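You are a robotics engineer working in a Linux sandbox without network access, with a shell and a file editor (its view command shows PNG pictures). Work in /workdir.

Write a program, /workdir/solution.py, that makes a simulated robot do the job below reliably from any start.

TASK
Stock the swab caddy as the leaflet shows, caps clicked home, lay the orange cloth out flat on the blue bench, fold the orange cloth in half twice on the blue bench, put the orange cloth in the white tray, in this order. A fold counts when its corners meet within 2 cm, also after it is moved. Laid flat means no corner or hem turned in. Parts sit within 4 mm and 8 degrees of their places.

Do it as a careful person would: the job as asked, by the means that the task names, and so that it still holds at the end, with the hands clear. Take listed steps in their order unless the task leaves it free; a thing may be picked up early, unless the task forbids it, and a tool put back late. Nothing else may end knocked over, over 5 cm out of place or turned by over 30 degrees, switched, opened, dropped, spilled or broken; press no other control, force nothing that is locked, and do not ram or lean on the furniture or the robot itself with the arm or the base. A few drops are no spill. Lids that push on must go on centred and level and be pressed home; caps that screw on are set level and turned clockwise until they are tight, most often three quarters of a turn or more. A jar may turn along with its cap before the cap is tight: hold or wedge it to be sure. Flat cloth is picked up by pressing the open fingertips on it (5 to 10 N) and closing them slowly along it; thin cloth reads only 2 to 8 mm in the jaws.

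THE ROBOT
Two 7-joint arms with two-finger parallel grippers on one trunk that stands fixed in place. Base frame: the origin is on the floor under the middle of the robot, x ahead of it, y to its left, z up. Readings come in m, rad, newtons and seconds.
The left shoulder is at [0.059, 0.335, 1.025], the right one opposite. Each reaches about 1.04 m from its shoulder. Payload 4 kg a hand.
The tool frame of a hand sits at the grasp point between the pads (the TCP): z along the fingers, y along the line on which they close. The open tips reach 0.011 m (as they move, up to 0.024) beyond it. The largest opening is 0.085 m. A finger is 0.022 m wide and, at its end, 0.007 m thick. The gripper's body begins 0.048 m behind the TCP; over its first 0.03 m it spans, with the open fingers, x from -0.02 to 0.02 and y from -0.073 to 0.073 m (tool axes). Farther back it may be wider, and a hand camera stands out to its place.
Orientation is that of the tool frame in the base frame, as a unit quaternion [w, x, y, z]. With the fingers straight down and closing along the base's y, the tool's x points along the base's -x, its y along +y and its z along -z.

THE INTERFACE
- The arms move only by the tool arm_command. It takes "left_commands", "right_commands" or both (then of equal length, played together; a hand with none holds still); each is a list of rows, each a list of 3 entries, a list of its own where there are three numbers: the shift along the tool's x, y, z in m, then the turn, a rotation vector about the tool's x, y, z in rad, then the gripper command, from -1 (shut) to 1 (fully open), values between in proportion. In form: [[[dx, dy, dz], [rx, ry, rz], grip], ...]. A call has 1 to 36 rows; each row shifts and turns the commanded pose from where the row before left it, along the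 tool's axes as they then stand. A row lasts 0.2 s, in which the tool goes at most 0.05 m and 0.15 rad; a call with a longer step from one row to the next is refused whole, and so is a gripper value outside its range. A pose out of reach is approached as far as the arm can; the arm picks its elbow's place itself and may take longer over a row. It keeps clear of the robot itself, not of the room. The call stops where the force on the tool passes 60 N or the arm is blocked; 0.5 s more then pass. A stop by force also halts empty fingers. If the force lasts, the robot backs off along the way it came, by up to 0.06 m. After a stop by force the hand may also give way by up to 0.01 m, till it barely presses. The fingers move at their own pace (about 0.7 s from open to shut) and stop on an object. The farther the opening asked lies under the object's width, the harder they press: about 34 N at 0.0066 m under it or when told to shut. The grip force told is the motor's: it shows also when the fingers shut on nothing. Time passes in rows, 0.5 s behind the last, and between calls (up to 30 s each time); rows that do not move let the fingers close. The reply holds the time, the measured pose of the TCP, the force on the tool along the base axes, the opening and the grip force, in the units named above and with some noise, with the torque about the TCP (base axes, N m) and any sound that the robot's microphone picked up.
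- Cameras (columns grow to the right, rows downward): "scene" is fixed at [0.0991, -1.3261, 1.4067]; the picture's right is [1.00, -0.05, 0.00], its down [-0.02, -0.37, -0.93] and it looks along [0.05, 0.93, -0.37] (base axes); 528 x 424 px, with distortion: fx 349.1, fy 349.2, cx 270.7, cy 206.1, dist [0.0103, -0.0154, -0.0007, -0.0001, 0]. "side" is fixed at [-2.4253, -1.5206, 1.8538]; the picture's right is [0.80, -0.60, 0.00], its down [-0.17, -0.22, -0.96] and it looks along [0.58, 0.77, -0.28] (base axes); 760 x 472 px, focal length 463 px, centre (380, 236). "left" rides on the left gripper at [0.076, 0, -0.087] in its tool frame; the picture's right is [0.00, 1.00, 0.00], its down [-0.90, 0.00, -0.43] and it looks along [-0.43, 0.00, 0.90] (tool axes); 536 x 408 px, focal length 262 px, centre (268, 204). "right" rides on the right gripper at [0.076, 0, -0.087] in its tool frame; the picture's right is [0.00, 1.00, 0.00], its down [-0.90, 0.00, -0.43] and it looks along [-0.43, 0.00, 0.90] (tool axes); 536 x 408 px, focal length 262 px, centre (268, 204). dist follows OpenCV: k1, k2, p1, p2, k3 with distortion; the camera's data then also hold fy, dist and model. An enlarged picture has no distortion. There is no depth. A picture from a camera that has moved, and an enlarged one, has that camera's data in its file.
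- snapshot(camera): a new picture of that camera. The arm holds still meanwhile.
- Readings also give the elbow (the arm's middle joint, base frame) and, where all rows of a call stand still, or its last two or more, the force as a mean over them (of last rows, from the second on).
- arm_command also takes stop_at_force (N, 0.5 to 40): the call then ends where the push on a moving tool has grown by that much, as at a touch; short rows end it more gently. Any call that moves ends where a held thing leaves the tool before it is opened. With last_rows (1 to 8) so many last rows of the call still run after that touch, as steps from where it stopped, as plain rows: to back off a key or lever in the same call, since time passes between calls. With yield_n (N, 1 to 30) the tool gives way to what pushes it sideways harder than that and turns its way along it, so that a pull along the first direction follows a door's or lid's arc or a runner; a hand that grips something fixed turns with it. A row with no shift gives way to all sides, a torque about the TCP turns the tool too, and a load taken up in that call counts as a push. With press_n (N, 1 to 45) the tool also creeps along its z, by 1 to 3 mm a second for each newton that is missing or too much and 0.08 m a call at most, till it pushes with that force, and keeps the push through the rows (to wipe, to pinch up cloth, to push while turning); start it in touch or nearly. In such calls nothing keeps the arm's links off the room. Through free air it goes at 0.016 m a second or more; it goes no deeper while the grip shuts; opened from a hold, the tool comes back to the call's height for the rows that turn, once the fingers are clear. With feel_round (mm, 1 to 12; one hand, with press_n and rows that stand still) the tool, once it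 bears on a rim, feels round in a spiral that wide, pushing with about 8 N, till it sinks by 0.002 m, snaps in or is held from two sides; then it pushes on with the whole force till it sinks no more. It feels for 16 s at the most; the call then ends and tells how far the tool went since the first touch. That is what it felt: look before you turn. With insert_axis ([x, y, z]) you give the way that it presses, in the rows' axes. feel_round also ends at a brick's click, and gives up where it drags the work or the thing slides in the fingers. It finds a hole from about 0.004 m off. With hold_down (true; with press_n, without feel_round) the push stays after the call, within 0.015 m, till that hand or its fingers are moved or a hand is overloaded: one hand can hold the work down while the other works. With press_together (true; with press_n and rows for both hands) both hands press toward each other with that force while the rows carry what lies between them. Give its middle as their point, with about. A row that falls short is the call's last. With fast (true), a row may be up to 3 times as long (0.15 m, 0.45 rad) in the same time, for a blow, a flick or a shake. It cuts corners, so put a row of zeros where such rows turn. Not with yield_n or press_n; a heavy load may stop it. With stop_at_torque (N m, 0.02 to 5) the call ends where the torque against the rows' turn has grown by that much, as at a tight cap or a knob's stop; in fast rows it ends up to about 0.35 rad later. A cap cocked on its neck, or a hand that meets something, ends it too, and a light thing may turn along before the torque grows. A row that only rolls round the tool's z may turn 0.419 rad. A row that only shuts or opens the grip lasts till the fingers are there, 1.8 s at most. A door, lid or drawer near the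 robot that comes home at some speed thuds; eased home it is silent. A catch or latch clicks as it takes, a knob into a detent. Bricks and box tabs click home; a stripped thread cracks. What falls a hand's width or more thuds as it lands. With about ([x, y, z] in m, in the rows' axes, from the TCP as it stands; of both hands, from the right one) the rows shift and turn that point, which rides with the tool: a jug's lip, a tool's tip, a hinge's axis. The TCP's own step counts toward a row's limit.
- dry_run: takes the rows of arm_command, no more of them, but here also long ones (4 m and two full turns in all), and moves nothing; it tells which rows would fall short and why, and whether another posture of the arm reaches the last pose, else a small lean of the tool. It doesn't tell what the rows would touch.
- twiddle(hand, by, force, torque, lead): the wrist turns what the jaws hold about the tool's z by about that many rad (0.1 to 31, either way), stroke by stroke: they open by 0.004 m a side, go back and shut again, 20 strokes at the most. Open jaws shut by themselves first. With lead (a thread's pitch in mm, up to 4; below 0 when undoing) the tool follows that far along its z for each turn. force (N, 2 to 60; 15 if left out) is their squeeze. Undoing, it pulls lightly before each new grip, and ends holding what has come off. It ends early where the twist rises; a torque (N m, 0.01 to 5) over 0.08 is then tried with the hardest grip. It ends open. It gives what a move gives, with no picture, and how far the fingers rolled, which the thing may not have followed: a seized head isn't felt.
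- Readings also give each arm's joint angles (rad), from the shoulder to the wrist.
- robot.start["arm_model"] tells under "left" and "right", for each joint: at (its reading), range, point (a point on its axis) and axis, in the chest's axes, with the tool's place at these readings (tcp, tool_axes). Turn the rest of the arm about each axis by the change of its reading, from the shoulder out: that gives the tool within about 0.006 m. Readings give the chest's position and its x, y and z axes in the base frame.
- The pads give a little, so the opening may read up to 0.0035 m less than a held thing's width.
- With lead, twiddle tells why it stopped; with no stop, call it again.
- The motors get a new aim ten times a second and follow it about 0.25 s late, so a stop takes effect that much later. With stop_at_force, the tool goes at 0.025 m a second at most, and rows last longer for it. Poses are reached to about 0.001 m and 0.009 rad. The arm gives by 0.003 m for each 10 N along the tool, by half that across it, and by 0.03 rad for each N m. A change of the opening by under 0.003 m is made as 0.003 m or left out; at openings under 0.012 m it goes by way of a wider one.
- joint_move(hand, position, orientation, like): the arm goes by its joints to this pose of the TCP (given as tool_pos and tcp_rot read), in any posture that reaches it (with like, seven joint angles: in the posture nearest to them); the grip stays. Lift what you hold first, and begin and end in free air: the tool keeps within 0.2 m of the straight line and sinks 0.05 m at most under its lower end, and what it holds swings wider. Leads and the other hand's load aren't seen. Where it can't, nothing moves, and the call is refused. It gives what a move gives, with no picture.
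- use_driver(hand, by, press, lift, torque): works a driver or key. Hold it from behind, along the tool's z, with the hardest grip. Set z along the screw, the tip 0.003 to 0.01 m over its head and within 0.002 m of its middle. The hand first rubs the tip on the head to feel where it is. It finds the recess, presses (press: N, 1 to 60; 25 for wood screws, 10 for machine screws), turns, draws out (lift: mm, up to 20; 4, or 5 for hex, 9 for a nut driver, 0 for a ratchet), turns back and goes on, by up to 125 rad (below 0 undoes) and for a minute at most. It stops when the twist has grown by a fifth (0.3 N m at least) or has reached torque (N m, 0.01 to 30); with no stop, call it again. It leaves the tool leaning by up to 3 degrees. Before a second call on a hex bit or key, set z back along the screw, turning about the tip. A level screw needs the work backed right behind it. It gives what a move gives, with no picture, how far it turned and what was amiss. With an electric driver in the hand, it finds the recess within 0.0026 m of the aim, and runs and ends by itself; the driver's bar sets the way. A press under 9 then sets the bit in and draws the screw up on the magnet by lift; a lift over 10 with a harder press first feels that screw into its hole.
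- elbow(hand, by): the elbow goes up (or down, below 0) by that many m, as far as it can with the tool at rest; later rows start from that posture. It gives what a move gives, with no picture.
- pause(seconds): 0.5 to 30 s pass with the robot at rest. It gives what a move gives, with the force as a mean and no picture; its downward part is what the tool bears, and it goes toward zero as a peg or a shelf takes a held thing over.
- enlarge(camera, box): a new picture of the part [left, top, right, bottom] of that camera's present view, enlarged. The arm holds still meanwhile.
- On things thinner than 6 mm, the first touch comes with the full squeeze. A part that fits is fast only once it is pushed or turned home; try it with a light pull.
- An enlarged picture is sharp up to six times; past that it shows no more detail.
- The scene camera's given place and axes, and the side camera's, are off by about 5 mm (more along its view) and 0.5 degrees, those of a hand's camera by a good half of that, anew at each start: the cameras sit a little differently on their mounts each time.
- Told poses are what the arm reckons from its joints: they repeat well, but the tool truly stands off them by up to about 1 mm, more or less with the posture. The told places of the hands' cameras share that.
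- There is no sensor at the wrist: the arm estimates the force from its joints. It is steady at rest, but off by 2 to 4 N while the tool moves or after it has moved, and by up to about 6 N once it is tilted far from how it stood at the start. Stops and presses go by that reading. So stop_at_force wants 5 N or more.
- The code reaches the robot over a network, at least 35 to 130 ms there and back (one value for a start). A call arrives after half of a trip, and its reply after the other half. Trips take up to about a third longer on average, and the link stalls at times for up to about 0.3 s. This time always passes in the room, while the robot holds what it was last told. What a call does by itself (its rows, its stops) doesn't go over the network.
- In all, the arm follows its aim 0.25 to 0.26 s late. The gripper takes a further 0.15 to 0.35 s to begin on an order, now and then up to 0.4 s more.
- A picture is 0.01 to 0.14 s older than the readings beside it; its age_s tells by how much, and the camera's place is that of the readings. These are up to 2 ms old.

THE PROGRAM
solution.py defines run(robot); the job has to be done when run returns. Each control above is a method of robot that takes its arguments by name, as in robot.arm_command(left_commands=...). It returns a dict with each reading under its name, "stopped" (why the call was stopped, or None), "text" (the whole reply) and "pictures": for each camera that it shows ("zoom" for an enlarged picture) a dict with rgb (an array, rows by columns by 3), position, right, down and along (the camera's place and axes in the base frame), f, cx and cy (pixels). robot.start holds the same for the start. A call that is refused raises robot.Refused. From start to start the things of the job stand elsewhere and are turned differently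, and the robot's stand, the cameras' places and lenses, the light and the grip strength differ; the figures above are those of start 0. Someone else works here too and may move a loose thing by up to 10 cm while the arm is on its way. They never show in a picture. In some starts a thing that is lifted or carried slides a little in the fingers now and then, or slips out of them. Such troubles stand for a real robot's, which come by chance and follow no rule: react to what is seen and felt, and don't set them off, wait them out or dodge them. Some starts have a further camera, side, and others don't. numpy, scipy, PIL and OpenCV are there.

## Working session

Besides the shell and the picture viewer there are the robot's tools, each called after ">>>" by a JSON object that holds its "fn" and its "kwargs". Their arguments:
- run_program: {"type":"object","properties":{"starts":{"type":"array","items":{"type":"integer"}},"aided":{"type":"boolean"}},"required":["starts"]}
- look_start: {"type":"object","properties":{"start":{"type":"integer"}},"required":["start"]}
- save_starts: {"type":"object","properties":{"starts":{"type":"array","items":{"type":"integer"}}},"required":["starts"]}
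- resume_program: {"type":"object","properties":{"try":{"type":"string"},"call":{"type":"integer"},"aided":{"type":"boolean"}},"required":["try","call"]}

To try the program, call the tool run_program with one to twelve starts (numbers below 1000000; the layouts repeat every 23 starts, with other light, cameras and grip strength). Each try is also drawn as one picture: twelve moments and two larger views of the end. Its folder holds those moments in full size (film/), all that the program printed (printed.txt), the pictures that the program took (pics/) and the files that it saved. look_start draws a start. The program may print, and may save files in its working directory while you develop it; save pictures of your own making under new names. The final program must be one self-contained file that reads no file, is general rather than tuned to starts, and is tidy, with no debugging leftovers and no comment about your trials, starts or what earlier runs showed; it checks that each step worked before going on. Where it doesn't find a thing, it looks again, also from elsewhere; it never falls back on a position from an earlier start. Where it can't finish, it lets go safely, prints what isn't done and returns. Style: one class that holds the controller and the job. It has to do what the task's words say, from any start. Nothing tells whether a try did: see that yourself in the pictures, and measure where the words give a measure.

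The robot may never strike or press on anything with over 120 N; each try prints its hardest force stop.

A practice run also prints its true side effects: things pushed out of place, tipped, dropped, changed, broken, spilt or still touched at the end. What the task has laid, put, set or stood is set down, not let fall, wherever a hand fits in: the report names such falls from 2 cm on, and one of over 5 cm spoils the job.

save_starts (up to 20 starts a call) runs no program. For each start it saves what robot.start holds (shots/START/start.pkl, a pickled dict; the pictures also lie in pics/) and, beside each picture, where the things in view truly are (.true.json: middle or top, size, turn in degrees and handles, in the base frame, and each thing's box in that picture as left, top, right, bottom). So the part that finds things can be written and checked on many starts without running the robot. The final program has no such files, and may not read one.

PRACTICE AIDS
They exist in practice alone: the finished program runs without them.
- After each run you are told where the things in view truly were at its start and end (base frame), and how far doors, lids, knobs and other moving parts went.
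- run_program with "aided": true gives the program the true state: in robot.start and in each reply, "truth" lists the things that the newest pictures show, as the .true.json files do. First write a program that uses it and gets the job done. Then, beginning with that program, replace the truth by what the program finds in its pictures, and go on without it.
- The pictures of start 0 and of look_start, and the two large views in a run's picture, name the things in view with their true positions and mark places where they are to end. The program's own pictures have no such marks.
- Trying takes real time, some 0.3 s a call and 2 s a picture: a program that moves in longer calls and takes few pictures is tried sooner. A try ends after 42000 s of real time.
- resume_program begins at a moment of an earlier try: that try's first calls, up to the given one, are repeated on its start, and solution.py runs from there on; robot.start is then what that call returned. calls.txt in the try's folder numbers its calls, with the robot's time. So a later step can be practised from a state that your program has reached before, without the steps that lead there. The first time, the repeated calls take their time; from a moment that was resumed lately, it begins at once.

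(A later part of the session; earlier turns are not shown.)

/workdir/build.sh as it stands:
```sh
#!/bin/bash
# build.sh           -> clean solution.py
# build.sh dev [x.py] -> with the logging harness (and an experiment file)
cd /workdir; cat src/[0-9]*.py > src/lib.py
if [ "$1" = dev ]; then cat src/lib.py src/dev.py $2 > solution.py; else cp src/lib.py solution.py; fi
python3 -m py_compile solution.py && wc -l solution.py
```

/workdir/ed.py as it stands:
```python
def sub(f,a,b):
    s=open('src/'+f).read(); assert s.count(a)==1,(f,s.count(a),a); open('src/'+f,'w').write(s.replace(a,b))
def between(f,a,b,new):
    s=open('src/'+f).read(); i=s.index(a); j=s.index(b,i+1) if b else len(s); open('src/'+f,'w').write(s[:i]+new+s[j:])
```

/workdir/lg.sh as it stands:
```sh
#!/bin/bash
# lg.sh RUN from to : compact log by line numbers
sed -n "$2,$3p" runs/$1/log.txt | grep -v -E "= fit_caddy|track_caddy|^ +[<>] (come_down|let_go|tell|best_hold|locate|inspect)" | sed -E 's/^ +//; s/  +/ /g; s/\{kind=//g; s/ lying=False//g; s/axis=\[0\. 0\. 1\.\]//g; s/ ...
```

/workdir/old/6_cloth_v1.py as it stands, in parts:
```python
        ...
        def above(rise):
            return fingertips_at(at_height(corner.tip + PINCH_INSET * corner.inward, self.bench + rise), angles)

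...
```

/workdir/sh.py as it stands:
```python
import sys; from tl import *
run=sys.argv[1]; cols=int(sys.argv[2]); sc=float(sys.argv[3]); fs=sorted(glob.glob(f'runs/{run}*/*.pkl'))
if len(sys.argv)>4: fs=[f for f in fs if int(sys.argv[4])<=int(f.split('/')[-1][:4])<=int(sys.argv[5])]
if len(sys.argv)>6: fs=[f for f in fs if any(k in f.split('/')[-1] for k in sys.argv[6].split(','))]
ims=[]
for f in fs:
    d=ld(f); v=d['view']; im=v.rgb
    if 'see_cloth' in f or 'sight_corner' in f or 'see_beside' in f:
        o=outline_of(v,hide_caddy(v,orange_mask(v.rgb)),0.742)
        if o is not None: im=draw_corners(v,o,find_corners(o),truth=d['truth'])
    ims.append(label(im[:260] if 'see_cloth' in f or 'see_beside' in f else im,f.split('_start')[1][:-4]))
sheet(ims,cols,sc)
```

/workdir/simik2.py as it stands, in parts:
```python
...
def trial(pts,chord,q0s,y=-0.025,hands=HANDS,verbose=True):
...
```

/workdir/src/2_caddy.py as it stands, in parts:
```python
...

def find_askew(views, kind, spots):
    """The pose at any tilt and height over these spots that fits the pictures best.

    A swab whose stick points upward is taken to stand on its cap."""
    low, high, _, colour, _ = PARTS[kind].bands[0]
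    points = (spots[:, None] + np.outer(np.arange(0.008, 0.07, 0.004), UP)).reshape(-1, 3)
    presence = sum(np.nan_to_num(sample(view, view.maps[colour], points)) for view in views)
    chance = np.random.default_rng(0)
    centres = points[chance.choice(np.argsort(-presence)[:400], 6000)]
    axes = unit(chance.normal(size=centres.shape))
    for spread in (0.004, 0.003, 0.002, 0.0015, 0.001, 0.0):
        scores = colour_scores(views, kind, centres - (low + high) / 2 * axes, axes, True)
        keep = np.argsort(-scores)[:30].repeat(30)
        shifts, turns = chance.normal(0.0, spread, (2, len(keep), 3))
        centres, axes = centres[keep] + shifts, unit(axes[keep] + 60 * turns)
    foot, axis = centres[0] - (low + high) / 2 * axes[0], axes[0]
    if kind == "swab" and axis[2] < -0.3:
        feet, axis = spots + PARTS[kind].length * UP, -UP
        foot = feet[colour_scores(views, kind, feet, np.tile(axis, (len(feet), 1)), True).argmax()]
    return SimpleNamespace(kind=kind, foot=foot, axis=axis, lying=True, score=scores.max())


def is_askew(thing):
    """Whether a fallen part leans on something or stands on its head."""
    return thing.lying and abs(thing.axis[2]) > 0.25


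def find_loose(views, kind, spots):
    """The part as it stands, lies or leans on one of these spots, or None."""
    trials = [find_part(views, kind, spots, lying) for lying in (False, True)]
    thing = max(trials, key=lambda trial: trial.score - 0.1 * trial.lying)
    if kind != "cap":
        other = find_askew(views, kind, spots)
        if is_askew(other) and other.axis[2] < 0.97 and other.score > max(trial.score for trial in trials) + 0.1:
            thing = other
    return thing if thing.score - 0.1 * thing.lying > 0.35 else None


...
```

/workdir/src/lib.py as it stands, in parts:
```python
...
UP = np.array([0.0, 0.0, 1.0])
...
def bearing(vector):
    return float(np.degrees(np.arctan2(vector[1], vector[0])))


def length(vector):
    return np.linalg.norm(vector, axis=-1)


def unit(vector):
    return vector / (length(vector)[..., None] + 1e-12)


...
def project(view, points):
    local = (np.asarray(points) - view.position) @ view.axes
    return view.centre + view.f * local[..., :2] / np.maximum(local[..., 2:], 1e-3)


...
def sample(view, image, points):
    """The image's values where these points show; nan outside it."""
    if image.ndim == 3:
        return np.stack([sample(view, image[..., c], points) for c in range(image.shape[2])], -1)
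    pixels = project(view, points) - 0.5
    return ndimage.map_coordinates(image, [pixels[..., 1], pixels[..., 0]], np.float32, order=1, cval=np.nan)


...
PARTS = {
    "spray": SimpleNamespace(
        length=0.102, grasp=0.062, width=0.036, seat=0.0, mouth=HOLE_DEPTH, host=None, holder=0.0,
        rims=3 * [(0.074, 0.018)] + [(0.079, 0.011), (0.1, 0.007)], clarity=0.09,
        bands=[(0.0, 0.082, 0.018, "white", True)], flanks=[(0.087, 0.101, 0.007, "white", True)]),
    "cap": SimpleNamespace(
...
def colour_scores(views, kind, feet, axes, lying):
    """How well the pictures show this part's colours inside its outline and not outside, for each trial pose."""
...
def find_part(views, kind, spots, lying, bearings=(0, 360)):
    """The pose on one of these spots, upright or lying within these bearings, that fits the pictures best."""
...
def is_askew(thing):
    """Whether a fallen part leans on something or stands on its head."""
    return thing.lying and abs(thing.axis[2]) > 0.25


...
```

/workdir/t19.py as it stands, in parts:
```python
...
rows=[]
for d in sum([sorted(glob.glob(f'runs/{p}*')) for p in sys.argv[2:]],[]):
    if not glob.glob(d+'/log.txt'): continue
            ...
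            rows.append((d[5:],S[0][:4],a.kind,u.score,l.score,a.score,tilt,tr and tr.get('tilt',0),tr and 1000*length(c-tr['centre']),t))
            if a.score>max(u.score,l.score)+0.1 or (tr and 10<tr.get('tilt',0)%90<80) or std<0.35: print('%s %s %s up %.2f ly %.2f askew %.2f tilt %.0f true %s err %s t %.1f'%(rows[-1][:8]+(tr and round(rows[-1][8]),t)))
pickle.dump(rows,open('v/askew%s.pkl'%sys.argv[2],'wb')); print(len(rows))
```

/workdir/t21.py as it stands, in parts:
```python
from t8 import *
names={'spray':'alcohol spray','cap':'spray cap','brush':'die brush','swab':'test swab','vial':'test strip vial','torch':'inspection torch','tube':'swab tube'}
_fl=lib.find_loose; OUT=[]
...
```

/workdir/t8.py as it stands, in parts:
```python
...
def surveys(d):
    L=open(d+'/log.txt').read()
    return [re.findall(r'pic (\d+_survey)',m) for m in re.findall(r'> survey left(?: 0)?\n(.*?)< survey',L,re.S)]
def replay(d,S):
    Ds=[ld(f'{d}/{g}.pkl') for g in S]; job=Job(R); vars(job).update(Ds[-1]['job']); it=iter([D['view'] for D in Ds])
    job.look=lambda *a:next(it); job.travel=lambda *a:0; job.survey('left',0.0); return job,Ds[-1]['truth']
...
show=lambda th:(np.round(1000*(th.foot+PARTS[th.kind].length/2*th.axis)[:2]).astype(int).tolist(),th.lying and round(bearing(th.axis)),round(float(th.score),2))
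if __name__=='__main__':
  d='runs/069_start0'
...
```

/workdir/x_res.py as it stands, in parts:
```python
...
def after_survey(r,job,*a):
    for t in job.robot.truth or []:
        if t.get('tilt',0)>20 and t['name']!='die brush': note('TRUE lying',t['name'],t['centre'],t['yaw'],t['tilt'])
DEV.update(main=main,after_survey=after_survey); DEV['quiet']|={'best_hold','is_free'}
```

View /workdir/v/m.png

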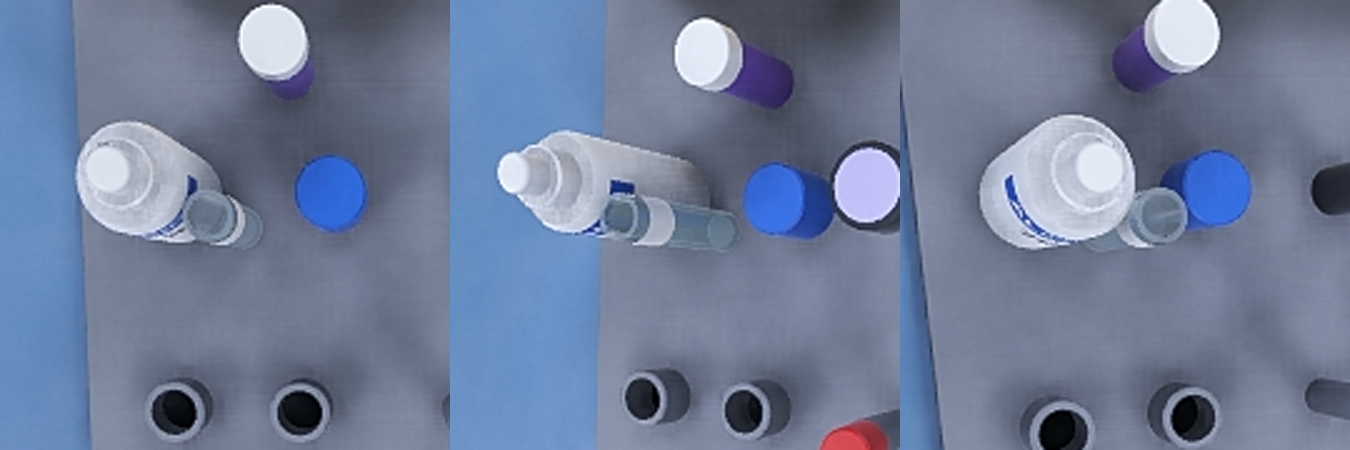

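```bash
cd /workdir && grep -n -E "> move_aside|< take|thud" runs/083_start19/log.txt | sed -E 's/ +/ /g' | cut -c1-170 | sed -n 3,22p; n=$(grep -n "> move_aside" runs/083_start19/log.txt | sed -n 3p | cut -d: -f1); ./lg.sh 083_start19 $((n-12)) $((n+24)) 190
```

```text
289: < take True
293: #142 t181.8 l [0.6792, 0.2761, 0.9203] F[-0.3, 0.9, 1.2] op 0.0244 HEARD thud
352: > move_aside left {kind=torch foot=[0.6863 0.2482 0.7479] axis=[0. 0. 1.] lying=False score=0.6026} [ 0. 20. 0.]
375: < take True
435: > move_aside left {kind=swab foot=[0.6914 0.275 0.7569] axis=[-0.9695 0.2449 0. ] lying=True score=0.8831} [-194.1768 -19.3909 4.8983]
449: < take True
509: > move_aside left {kind=swab foot=[0.6921 0.4784 0.8159] axis=[-0. -0. -1.] lying=True score=0.7968} [ 0. 35. 0.]
517: < take False
568: > move_aside left {kind=swab foot=[0.692 0.478 0.8159] axis=[-0. -0. -1.] lying=True score=0.7926} [ 0. 35. 0.]
580: < take False
592: #245 t333.3 l [0.6022, 0.2889, 1.0555] F[-1.0, -0.8, 0.3] op 0.0853 HEARD thud
631: > move_aside left {kind=swab foot=[0.683 0.5292 0.8159] axis=[-0. -0. -1.] lying=True score=0.7689} [ 0. 35. 0.]
643: < take False
646: #267 t363.3 l [0.6712, 0.5284, 0.9196] F[-1.4, 0.6, 1.0] op 0.0252 STOP stopped in row 5 (left hand): the held thing left the tool; the comman HEARD thud
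715: < take True
768: > move_aside left {kind=swab foot=[0.6859 0.4754 0.8159] axis=[-0. -0. -1.] lying=True score=0.7947} [ 0. 35. 0.]
776: < take False
825: > move_aside left {kind=swab foot=[0.6858 0.4753 0.8159] axis=[-0. -0. -1.] lying=True score=0.7785} [ 0. 35. 0.]
833: < take False
947: < take True
NOTE found swab [0.6921 0.4784 0.7779] -180 0.7968
#212 t286.5 l [0.6366, 0.4779, 0.9336] F[-0.6, 0.8, -0.4] op 0.0853 
> sight swab foot=[0.6921 0.4784 0.8159] axis=[-0. -0. -1.] lying=True s=0.7968} 180
#214 pic 0214_sight
< sight True
> transfer swab foot=[0.6921 0.4784 0.8159] axis=[-0. -0. -1.] lying=True s=0.7968} left tube
> plan_transfer swab foot=[0.6921 0.4784 0.8159] axis=[-0. -0. -1.] lying=True s=0.7968} [0.8249 0.3051 0.7729] <(34, 4)>
< plan_transfer None
> make_room swab foot=[0.6921 0.4784 0.8159] axis=[-0. -0. -1.] lying=True s=0.7968}
> move_aside swab foot=[0.6921 0.4784 0.8159] axis=[-0. -0. -1.] lying=True s=0.7968} [ 0. 35. 0.]
> take swab foot=[0.6921 0.4784 0.8159] axis=[-0. -0. -1.] lying=True s=0.7968} [ 0. 35. 0.]
#215 t289.4 l [0.6796, 0.479, 0.8995] F[-1.5, 0.4, 1.0] op 0.0296 
#216 t290.2 l [0.6806, 0.4777, 0.8992] F[-1.6, 0.2, 0.7] op 0.0296 
#217 t294.9 l [0.6799, 0.4776, 0.794] F[-1.0, -0.2, 1.1] op 0.0296 stop_at_force=6 
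> sight swab foot=[0.6921 0.4784 0.8159] axis=[-0. -0. -1.] lying=True s=0.7968}
#219 pic 0219_sight
< sight False
< take False
#220 t296.8 l [0.68, 0.4777, 0.7943] F[-1.0, -0.2, 1.1] op 0.0296 
#221 t298.2 l [0.6799, 0.4778, 0.9195] F[-0.9, -0.1, -0.3] op 0.0296 
< move_aside None
< make_room None
< transfer False
< stock_part False
> stock_part swab left tube
> survey 0
#222 t300.3 l [0.6011, 0.2879, 1.0551] F[-0.8, 0.5, 1.4] op 0.0853 
#224 pic 0224_survey
#225 t303.5 l [0.6045, 0.169, 1.0291] F[-1.1, 0.0, 0.6] op 0.0853 
#227 pic 0227_survey
#228 t306.8 l [0.6043, 0.4084, 1.0311] F[-0.3, 0.3, 0.7] op 0.0853 
```

```bash
cd /workdir && python3 sh.py 083_start19 5 0.55 170 330 sight
```

```text
(no output)
```

View /workdir/v/m.png

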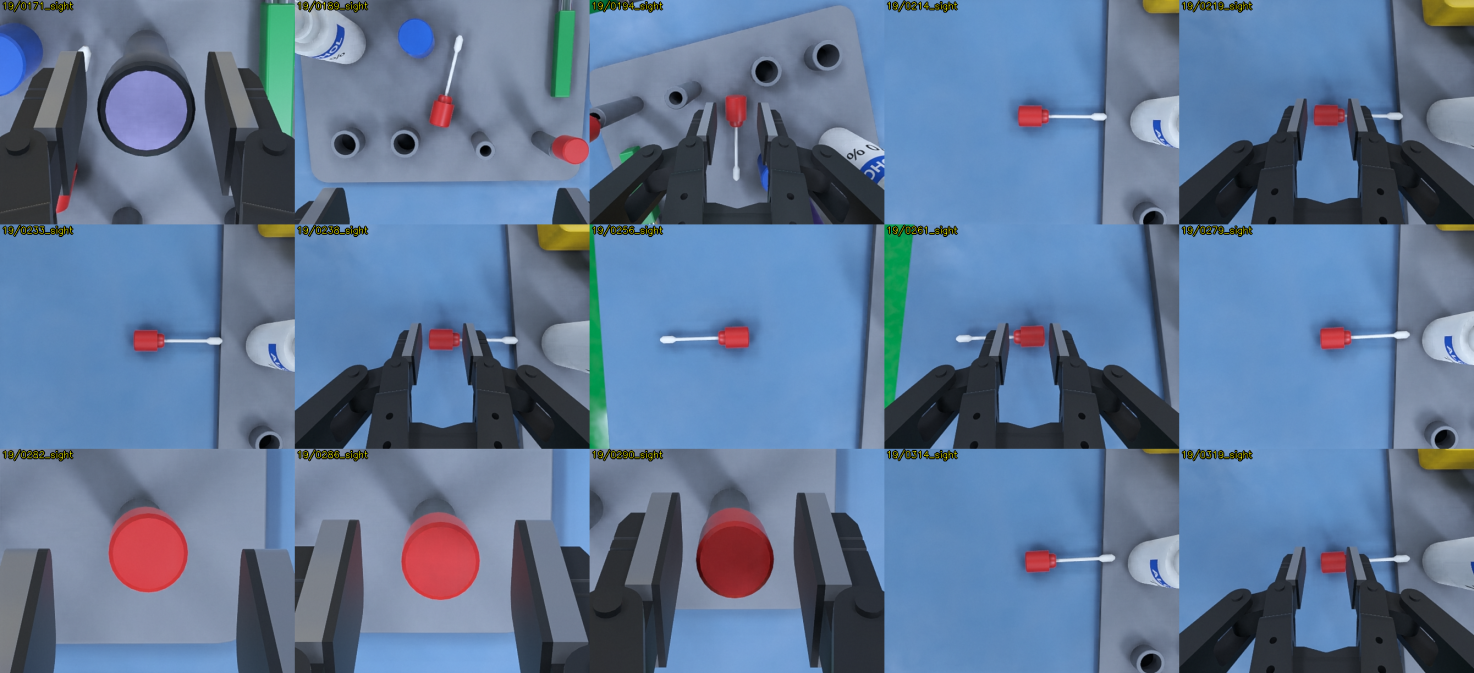

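```bash
cd /workdir && cat > t22.py <<'E'
from t8 import *
import multiprocessing as mp
names={'spray':'alcohol spray','cap':'spray cap','brush':'die brush','swab':'test swab','vial':'test strip vial','torch':'inspection torch','tube':'swab tube'}
def askew(views, kind, spots):
    low, high, _, colour, _ = PARTS[kind].bands[0]
    points = (spots[:, None] + np.outer(np.arange(0.008, 0.07, 0.004), UP)).reshape(-1, 3)
    presence = sum(np.nan_to_num(sample(view, view.maps[colour], points)) for view in views)
    chance = np.random.default_rng(0)
    centres = points[chance.choice(np.argsort(-presence)[:400], 6000)]
    axes = unit(chance.normal(size=centres.shape))
    for spread in (0.004, 0.003, 0.002, 0.0015, 0.001, 0.0):
        scores = colour_scores(views, kind, centres - (low + high) / 2 * axes, axes, True)
        keep = np.argsort(-scores)[:30].repeat(30)
        shifts, turns = chance.normal(0.0, spread, (2, len(keep), 3))
        centres, axes = centres[keep] + shifts, unit(axes[keep] + 60 * turns)
    return SimpleNamespace(kind=kind, foot=centres[0] - (low + high) / 2 * axes[0], axis=axes[0], lying=True, score=scores.max())
def one(a):
    d,S=a; OUT=[]
    def fl(views,kind,spots):
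        u,l=[lib.find_part(views,kind,spots,x) for x in (False,True)]
        k=askew(views,kind,spots); inv=None
        if kind=='swab':
            feet=spots+PARTS[kind].length*UP; inv=colour_scores(views,kind,feet,np.tile(-UP,(len(feet),1)),True).max()
        OUT.append((kind,u,l,k,inv))
        th=max((u,l),key=lambda t:t.score-0.1*t.lying)
        return th if th.score-0.1*th.lying>0.35 else None
    lib.find_loose=fl
    try: job,T=replay(d,S)
    except Exception as e: return []
    R=[]
    for kind,u,l,k,inv in OUT:
        c=k.foot+PARTS[kind].grasp*k.axis; tr=min([t for t in T if t['name']==names[kind]],key=lambda t:length(c-t['centre']),default=None)
        R.append(dict(d=d[5:],S=S[0][:4],kind=kind,u=u,l=l,k=k,inv=inv,tilt=tr and tr.get('tilt',0),true=tr and tr['centre']))
    return R
if __name__=='__main__':
    J=[]
    for d in sum([sorted(glob.glob(f'runs/{p}*')) for p in sys.argv[1:]],[]):
        if glob.glob(d+'/log.txt'): J+=[(d,S) for S in surveys(d)[1:8] if len(S)==3]
    with mp.Pool(8) as p: R=sum(p.map(one,J,1),[])
    pickle.dump(R,open('v/askew_all.pkl','wb')); print(len(J),len(R))
    for r in R:
        u,l,k=r['u'],r['l'],r['k']
        if r['kind']!='cap' and ((is_askew(k) and k.axis[2]<0.97 and k.score>max(u.score,l.score)+0.08) or (r['tilt'] and (12<r['tilt']<78 or r['tilt']>102))):
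            print(r['d'],r['S'],r['kind'],'up %.2f ly %.2f askew %.2f tilt %.0f'%(u.score,l.score,k.score,np.degrees(np.arccos(k.axis[2]))),'true',r['tilt'],'inv',r['inv'] and round(float(r['inv']),2))
E
nproc; time OMP_NUM_THREADS=1 timeout 570 python3 t22.py 083 077 073
```

```text
2
44 269
083_start11 0371 brush up 0.36 ly 0.55 askew 0.98 tilt 70 true 68 inv None
083_start13 0098 tube up 0.24 ly 0.21 askew 0.35 tilt 146 true 0 inv None
083_start19 0205 swab up 0.27 ly 0.66 askew 0.80 tilt 134 true 91 inv 0.32
083_start19 0224 swab up 0.27 ly 0.66 askew 0.79 tilt 132 true 91 inv 0.3
083_start19 0247 swab up 0.31 ly 0.55 askew 0.77 tilt 170 true 90 inv 0.5
083_start19 0270 swab up 0.27 ly 0.61 askew 0.79 tilt 137 true 92 inv 0.28
083_start19 0324 swab up 0.27 ly 0.61 askew 0.78 tilt 137 true 92 inv 0.27
077_start202 0122 swab up 0.18 ly 0.32 askew 0.48 tilt 118 true 180 inv 0.33
077_start202 0163 swab up 0.19 ly 0.31 askew 0.47 tilt 118 true 180 inv 0.31
073_start104 0142 tube up 0.30 ly 0.59 askew 0.71 tilt 106 true 102 inv None
073_start105 0142 tube up 0.83 ly 0.48 askew 0.77 tilt 116 true 119 inv None
073_start105 0142 tube up 0.33 ly 0.42 askew 0.74 tilt 118 true 119 inv None
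073_start105 0187 tube up 0.34 ly 0.41 askew 0.75 tilt 119 true 118 inv None
real	0m59.062s
user	1m49.964s
sys	0m6.133s
```

```bash
cd /workdir && cat > t23.py <<'E'
from t8 import *
R=pickle.load(open('v/askew_all.pkl','rb'))
for r in R:
    if r['kind']=='swab' and r['tilt'] and r['tilt']>20 and r['u'].score<0.6: print(r['d'],r['S'],'ly %.2f ask %.2f inv %.2f'%(r['l'].score,r['k'].score,r['inv']),r['l'].foot+0.038*r['l'].axis,round(bearing(r['l'].axis)),r['true'],r['tilt'])
d='runs/083_start19'; S=[s for s in surveys(d) if s[0].startswith('0247')][0]
ims=[]
def fl(views,kind,spots,_f=lib.find_loose):
    if kind=='swab' and not ims:
        l=lib.find_part(views,kind,spots,True)
        for m in ('rgb','pale','red'):
          for v in views:
            im=v.rgb.copy() if m=='rgb' else np.uint8(255*v.maps[m])[...,None].repeat(3,2)
            c=project(v,np.array([0.681,0.55,0.749])).astype(int); h=60
            im=cv2.copyMakeBorder(im,h,h,h,h,0); im=cv2.resize(im[c[1]:c[1]+2*h,c[0]:c[0]+2*h],(360,360),interpolation=cv2.INTER_NEAREST)
            for t in (0,0.056,0.076): cv2.circle(im,tuple(((project(v,l.foot+t*l.axis)-c+h)*3).astype(int).tolist()),3,(0,255,0),-1)
            ims.append(im)
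    return _f(views,kind,spots)
lib.find_loose=fl; replay(d,S)
cv2.imwrite('v/m.png',np.vstack([np.hstack(ims[i:i+3]) for i in (0,3,6)])[...,::-1])
E
python3 t23.py
```

```text
083_start11 0115 ly 0.85 ask 0.90 inv 0.37 [0.619 0.294 0.757] 161 [0.618, 0.293, 0.757] 90
083_start11 0133 ly 0.86 ask 0.74 inv 0.37 [0.621 0.292 0.757] 160 [0.62, 0.293, 0.757] 90
083_start11 0151 ly 0.82 ask 0.72 inv 0.49 [0.609 0.267 0.757] 150 [0.607, 0.267, 0.757] 90
083_start19 0151 ly 0.83 ask 0.84 inv 0.39 [0.653 0.284 0.757] 166 [0.651, 0.284, 0.757] 90
083_start19 0180 ly 0.88 ask 0.88 inv 0.38 [0.654 0.284 0.757] 166 [0.651, 0.284, 0.757] 90
083_start19 0205 ly 0.66 ask 0.80 inv 0.32 [0.689 0.45  0.749] 90 [0.688, 0.45, 0.749] 91
083_start19 0224 ly 0.66 ask 0.79 inv 0.30 [0.689 0.45  0.749] 90 [0.688, 0.45, 0.749] 91
083_start19 0247 ly 0.55 ask 0.77 inv 0.50 [0.682 0.558 0.749] -87 [0.681, 0.556, 0.749] 90
083_start19 0270 ly 0.61 ask 0.79 inv 0.28 [0.688 0.44  0.749] 92 [0.686, 0.441, 0.75] 92
083_start19 0324 ly 0.61 ask 0.78 inv 0.27 [0.688 0.44  0.749] 93 [0.686, 0.441, 0.75] 92
083_start4 0144 ly 0.95 ask 0.97 inv 0.46 [0.65  0.296 0.757] 116 [0.649, 0.297, 0.757] 90
083_start4 0162 ly 0.95 ask 0.92 inv 0.45 [0.652 0.296 0.757] 115 [0.651, 0.298, 0.757] 90
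083_start4 0187 ly 0.91 ask 0.92 inv 0.48 [0.703 0.09  0.749] 179 [0.701, 0.09, 0.749] 90
077_start202 0122 ly 0.32 ask 0.48 inv 0.33 [0.716 0.347 0.757] 177 [0.688, 0.344, 0.786] 180
077_start202 0163 ly 0.31 ask 0.47 inv 0.31 [0.716 0.348 0.757] 177 [0.688, 0.344, 0.786] 180Traceback (most recent call last):
  File "/workdir/t23.py", line 18, in <module>
    lib.find_loose=fl; replay(d,S)
                       ~~~~~~^^^^^
  File "/workdir/t8.py", line 9, in replay
    job.look=lambda *a:next(it); job.travel=lambda *a:0; job.survey('left',0.0); return job,Ds[-1]['truth']
                                                         ~~~~~~~~~~^^^^^^^^^^^^
  File "/workdir/src/lib.py", line 956, in survey
    thing = find_loose(views, kind, spots)
  File "/workdir/t23.py", line 14, in fl
    im=cv2.copyMakeBorder(im,h,h,h,h,0); im=cv2.resize(im[c[1]:c[1]+2*h,c[0]:c[0]+2*h],(360,360),interpolation=cv2.INTER_NEAREST)
                                            ~~~~~~~~~~^^^^^^^^^^^^^^^^^^^^^^^^^^^^^^^^^^^^^^^^^^^^^^^^^^^^^^^^^^^^^^^^^^^^^^^^^^^
cv2.error: OpenCV(4.12.0) /io/opencv/modules/imgproc/src/resize.cpp:4208: error: (-215:Assertion failed) !ssize.empty() in function 'resize'
```

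View /workdir/v/m.png

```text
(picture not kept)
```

```bash
cd /workdir && python3 - <<'E'
from ed import *
between('2_caddy.py','def find_askew(','def is_askew(','''def find_askew(views, kind, spots):
    """The pose at any tilt and height over these spots that fits the pictures best."""
    low, high, _, colour, _ = PARTS[kind].bands[0]
    points = (spots[:, None] + np.outer(np.arange(0.008, 0.07, 0.004), UP)).reshape(-1, 3)
    presence = sum(np.nan_to_num(sample(view, view.maps[colour], points)) for view in views)
    chance = np.random.default_rng(0)
    centres = points[chance.choice(np.argsort(-presence)[:400], 6000)]
    axes = unit(chance.normal(size=centres.shape))
    for spread in (0.004, 0.003, 0.002, 0.0015, 0.001, 0.0):
        scores = colour_scores(views, kind, centres - (low + high) / 2 * axes, axes, True)
        keep = np.argsort(-scores)[:30].repeat(30)
        shifts, turns = chance.normal(0.0, spread, (2, len(keep), 3))
        centres, axes = centres[keep] + shifts, unit(axes[keep] + 60 * turns)
    return SimpleNamespace(kind=kind, foot=centres[0] - (low + high) / 2 * axes[0], axis=axes[0], lying=True,
                           score=scores.max())


def find_on_cap(views, kind, spots):
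    """The pose on its cap that fits the pictures best; the score allows for a stick that hardly shows from above."""
    feet = spots + PARTS[kind].length * UP
    scores = colour_scores(views, kind, feet, np.tile(-UP, (len(feet), 1)), True)
    return SimpleNamespace(kind=kind, foot=feet[scores.argmax()], axis=-UP, lying=True, score=scores.max() + 0.15)


''')
sub('2_caddy.py','''        other = find_askew(views, kind, spots)
        if is_askew(other) and other.axis[2] < 0.97 and other.score > max(trial.score for trial in trials) + 0.1:
''','''        other = (find_on_cap if kind == "swab" else find_askew)(views, kind, spots)
        if is_askew(other) and other.axis[2] < 0.97 and other.score > max(trial.score for trial in trials) + 0.12:
''')
E
./build.sh; cp old/solution_076.py solution.py
cat > t24.py <<'E'
from t8 import *
import multiprocessing as mp
names={'spray':'alcohol spray','cap':'spray cap','brush':'die brush','swab':'test swab','vial':'test strip vial','torch':'inspection torch','tube':'swab tube'}
def one(a):
    d,S=a; OUT=[]
    try: job,T=replay(d,S)
    except Exception as e: return None
    R=[]
    for th in job.loose:
        c=th.foot+PARTS[th.kind].length/2*th.axis; tr=min([t for t in T if t['name']==names[th.kind]],key=lambda t:length(c-t['centre']),default=None)
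        tt=tr and tr.get('tilt',0)
        if is_askew(th) or (tt and (15<tt<75 or tt>105) and th.kind!='cap'): R.append((d[5:],S[0][:4],th.kind,'score %.2f tilt %.0f'%(th.score,np.degrees(np.arccos(th.axis[2]))),'true',tt,tr and round(1000*length(c-tr['centre']))))
    return R
if __name__=='__main__':
    J=[]
    for d in sum([sorted(glob.glob(f'runs/{p}*')) for p in sys.argv[1:]],[]):
        if glob.glob(d+'/log.txt'): J+=[(d,S) for S in surveys(d)[:7] if len(S)==3]
    with mp.Pool(2) as p: R=p.map(one,J,1)
    print(len(J),'surveys',sum(r is None for r in R),'not replayable')
    for r in R:
        for x in r or []: print(*x)
E
time OMP_NUM_THREADS=1 timeout 570 python3 t24.py 083 077 075 074 073 072
```

```text
1837 solution.py
129 surveys 0 not replayable
083_start11 0371 brush score 0.98 tilt 70 true 68 1
077_start202 0122 swab score 0.48 tilt 180 true 180 2
077_start202 0163 swab score 0.46 tilt 180 true 180 3
073_start104 0142 tube score 0.71 tilt 106 true 102 2
073_start105 0142 tube score 0.74 tilt 118 true 119 2
073_start105 0187 tube score 0.75 tilt 119 true 118 4
real	2m11.763s
user	4m9.089s
sys	0m11.794s
```

```bash
cd /workdir && ./build.sh && grep -n -i -E "truth|open\(|pickle|debug|start [0-9]|trial run|print\(" solution.py; awk 'length>120' solution.py | wc -l; python3 - <<'E'
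import ast,re
s=open('solution.py').read(); t=ast.parse(s)
names=[n.name for n in ast.walk(t) if isinstance(n,ast.FunctionDef)]+[x.id for n in t.body if isinstance(n,ast.Assign) for x in n.targets if isinstance(x,ast.Name)]
print('unused:',[n for n in names if len(re.findall(r'\b%s\b'%n,s))<2 and n!='__init__'])
print('classes:',[n.name for n in t.body if isinstance(n,ast.ClassDef)])
E
cp solution.py old/solution_084.py; rm -rf old/src_084; cp -r src old/src_084
```

```text
1837 solution.py
1830:            print(f"Not done: {', '.join(STEPS[self.steps_done:])} ({reason})")
0
unused: []
classes: ['Unfinished', 'Setback', 'Job']
```

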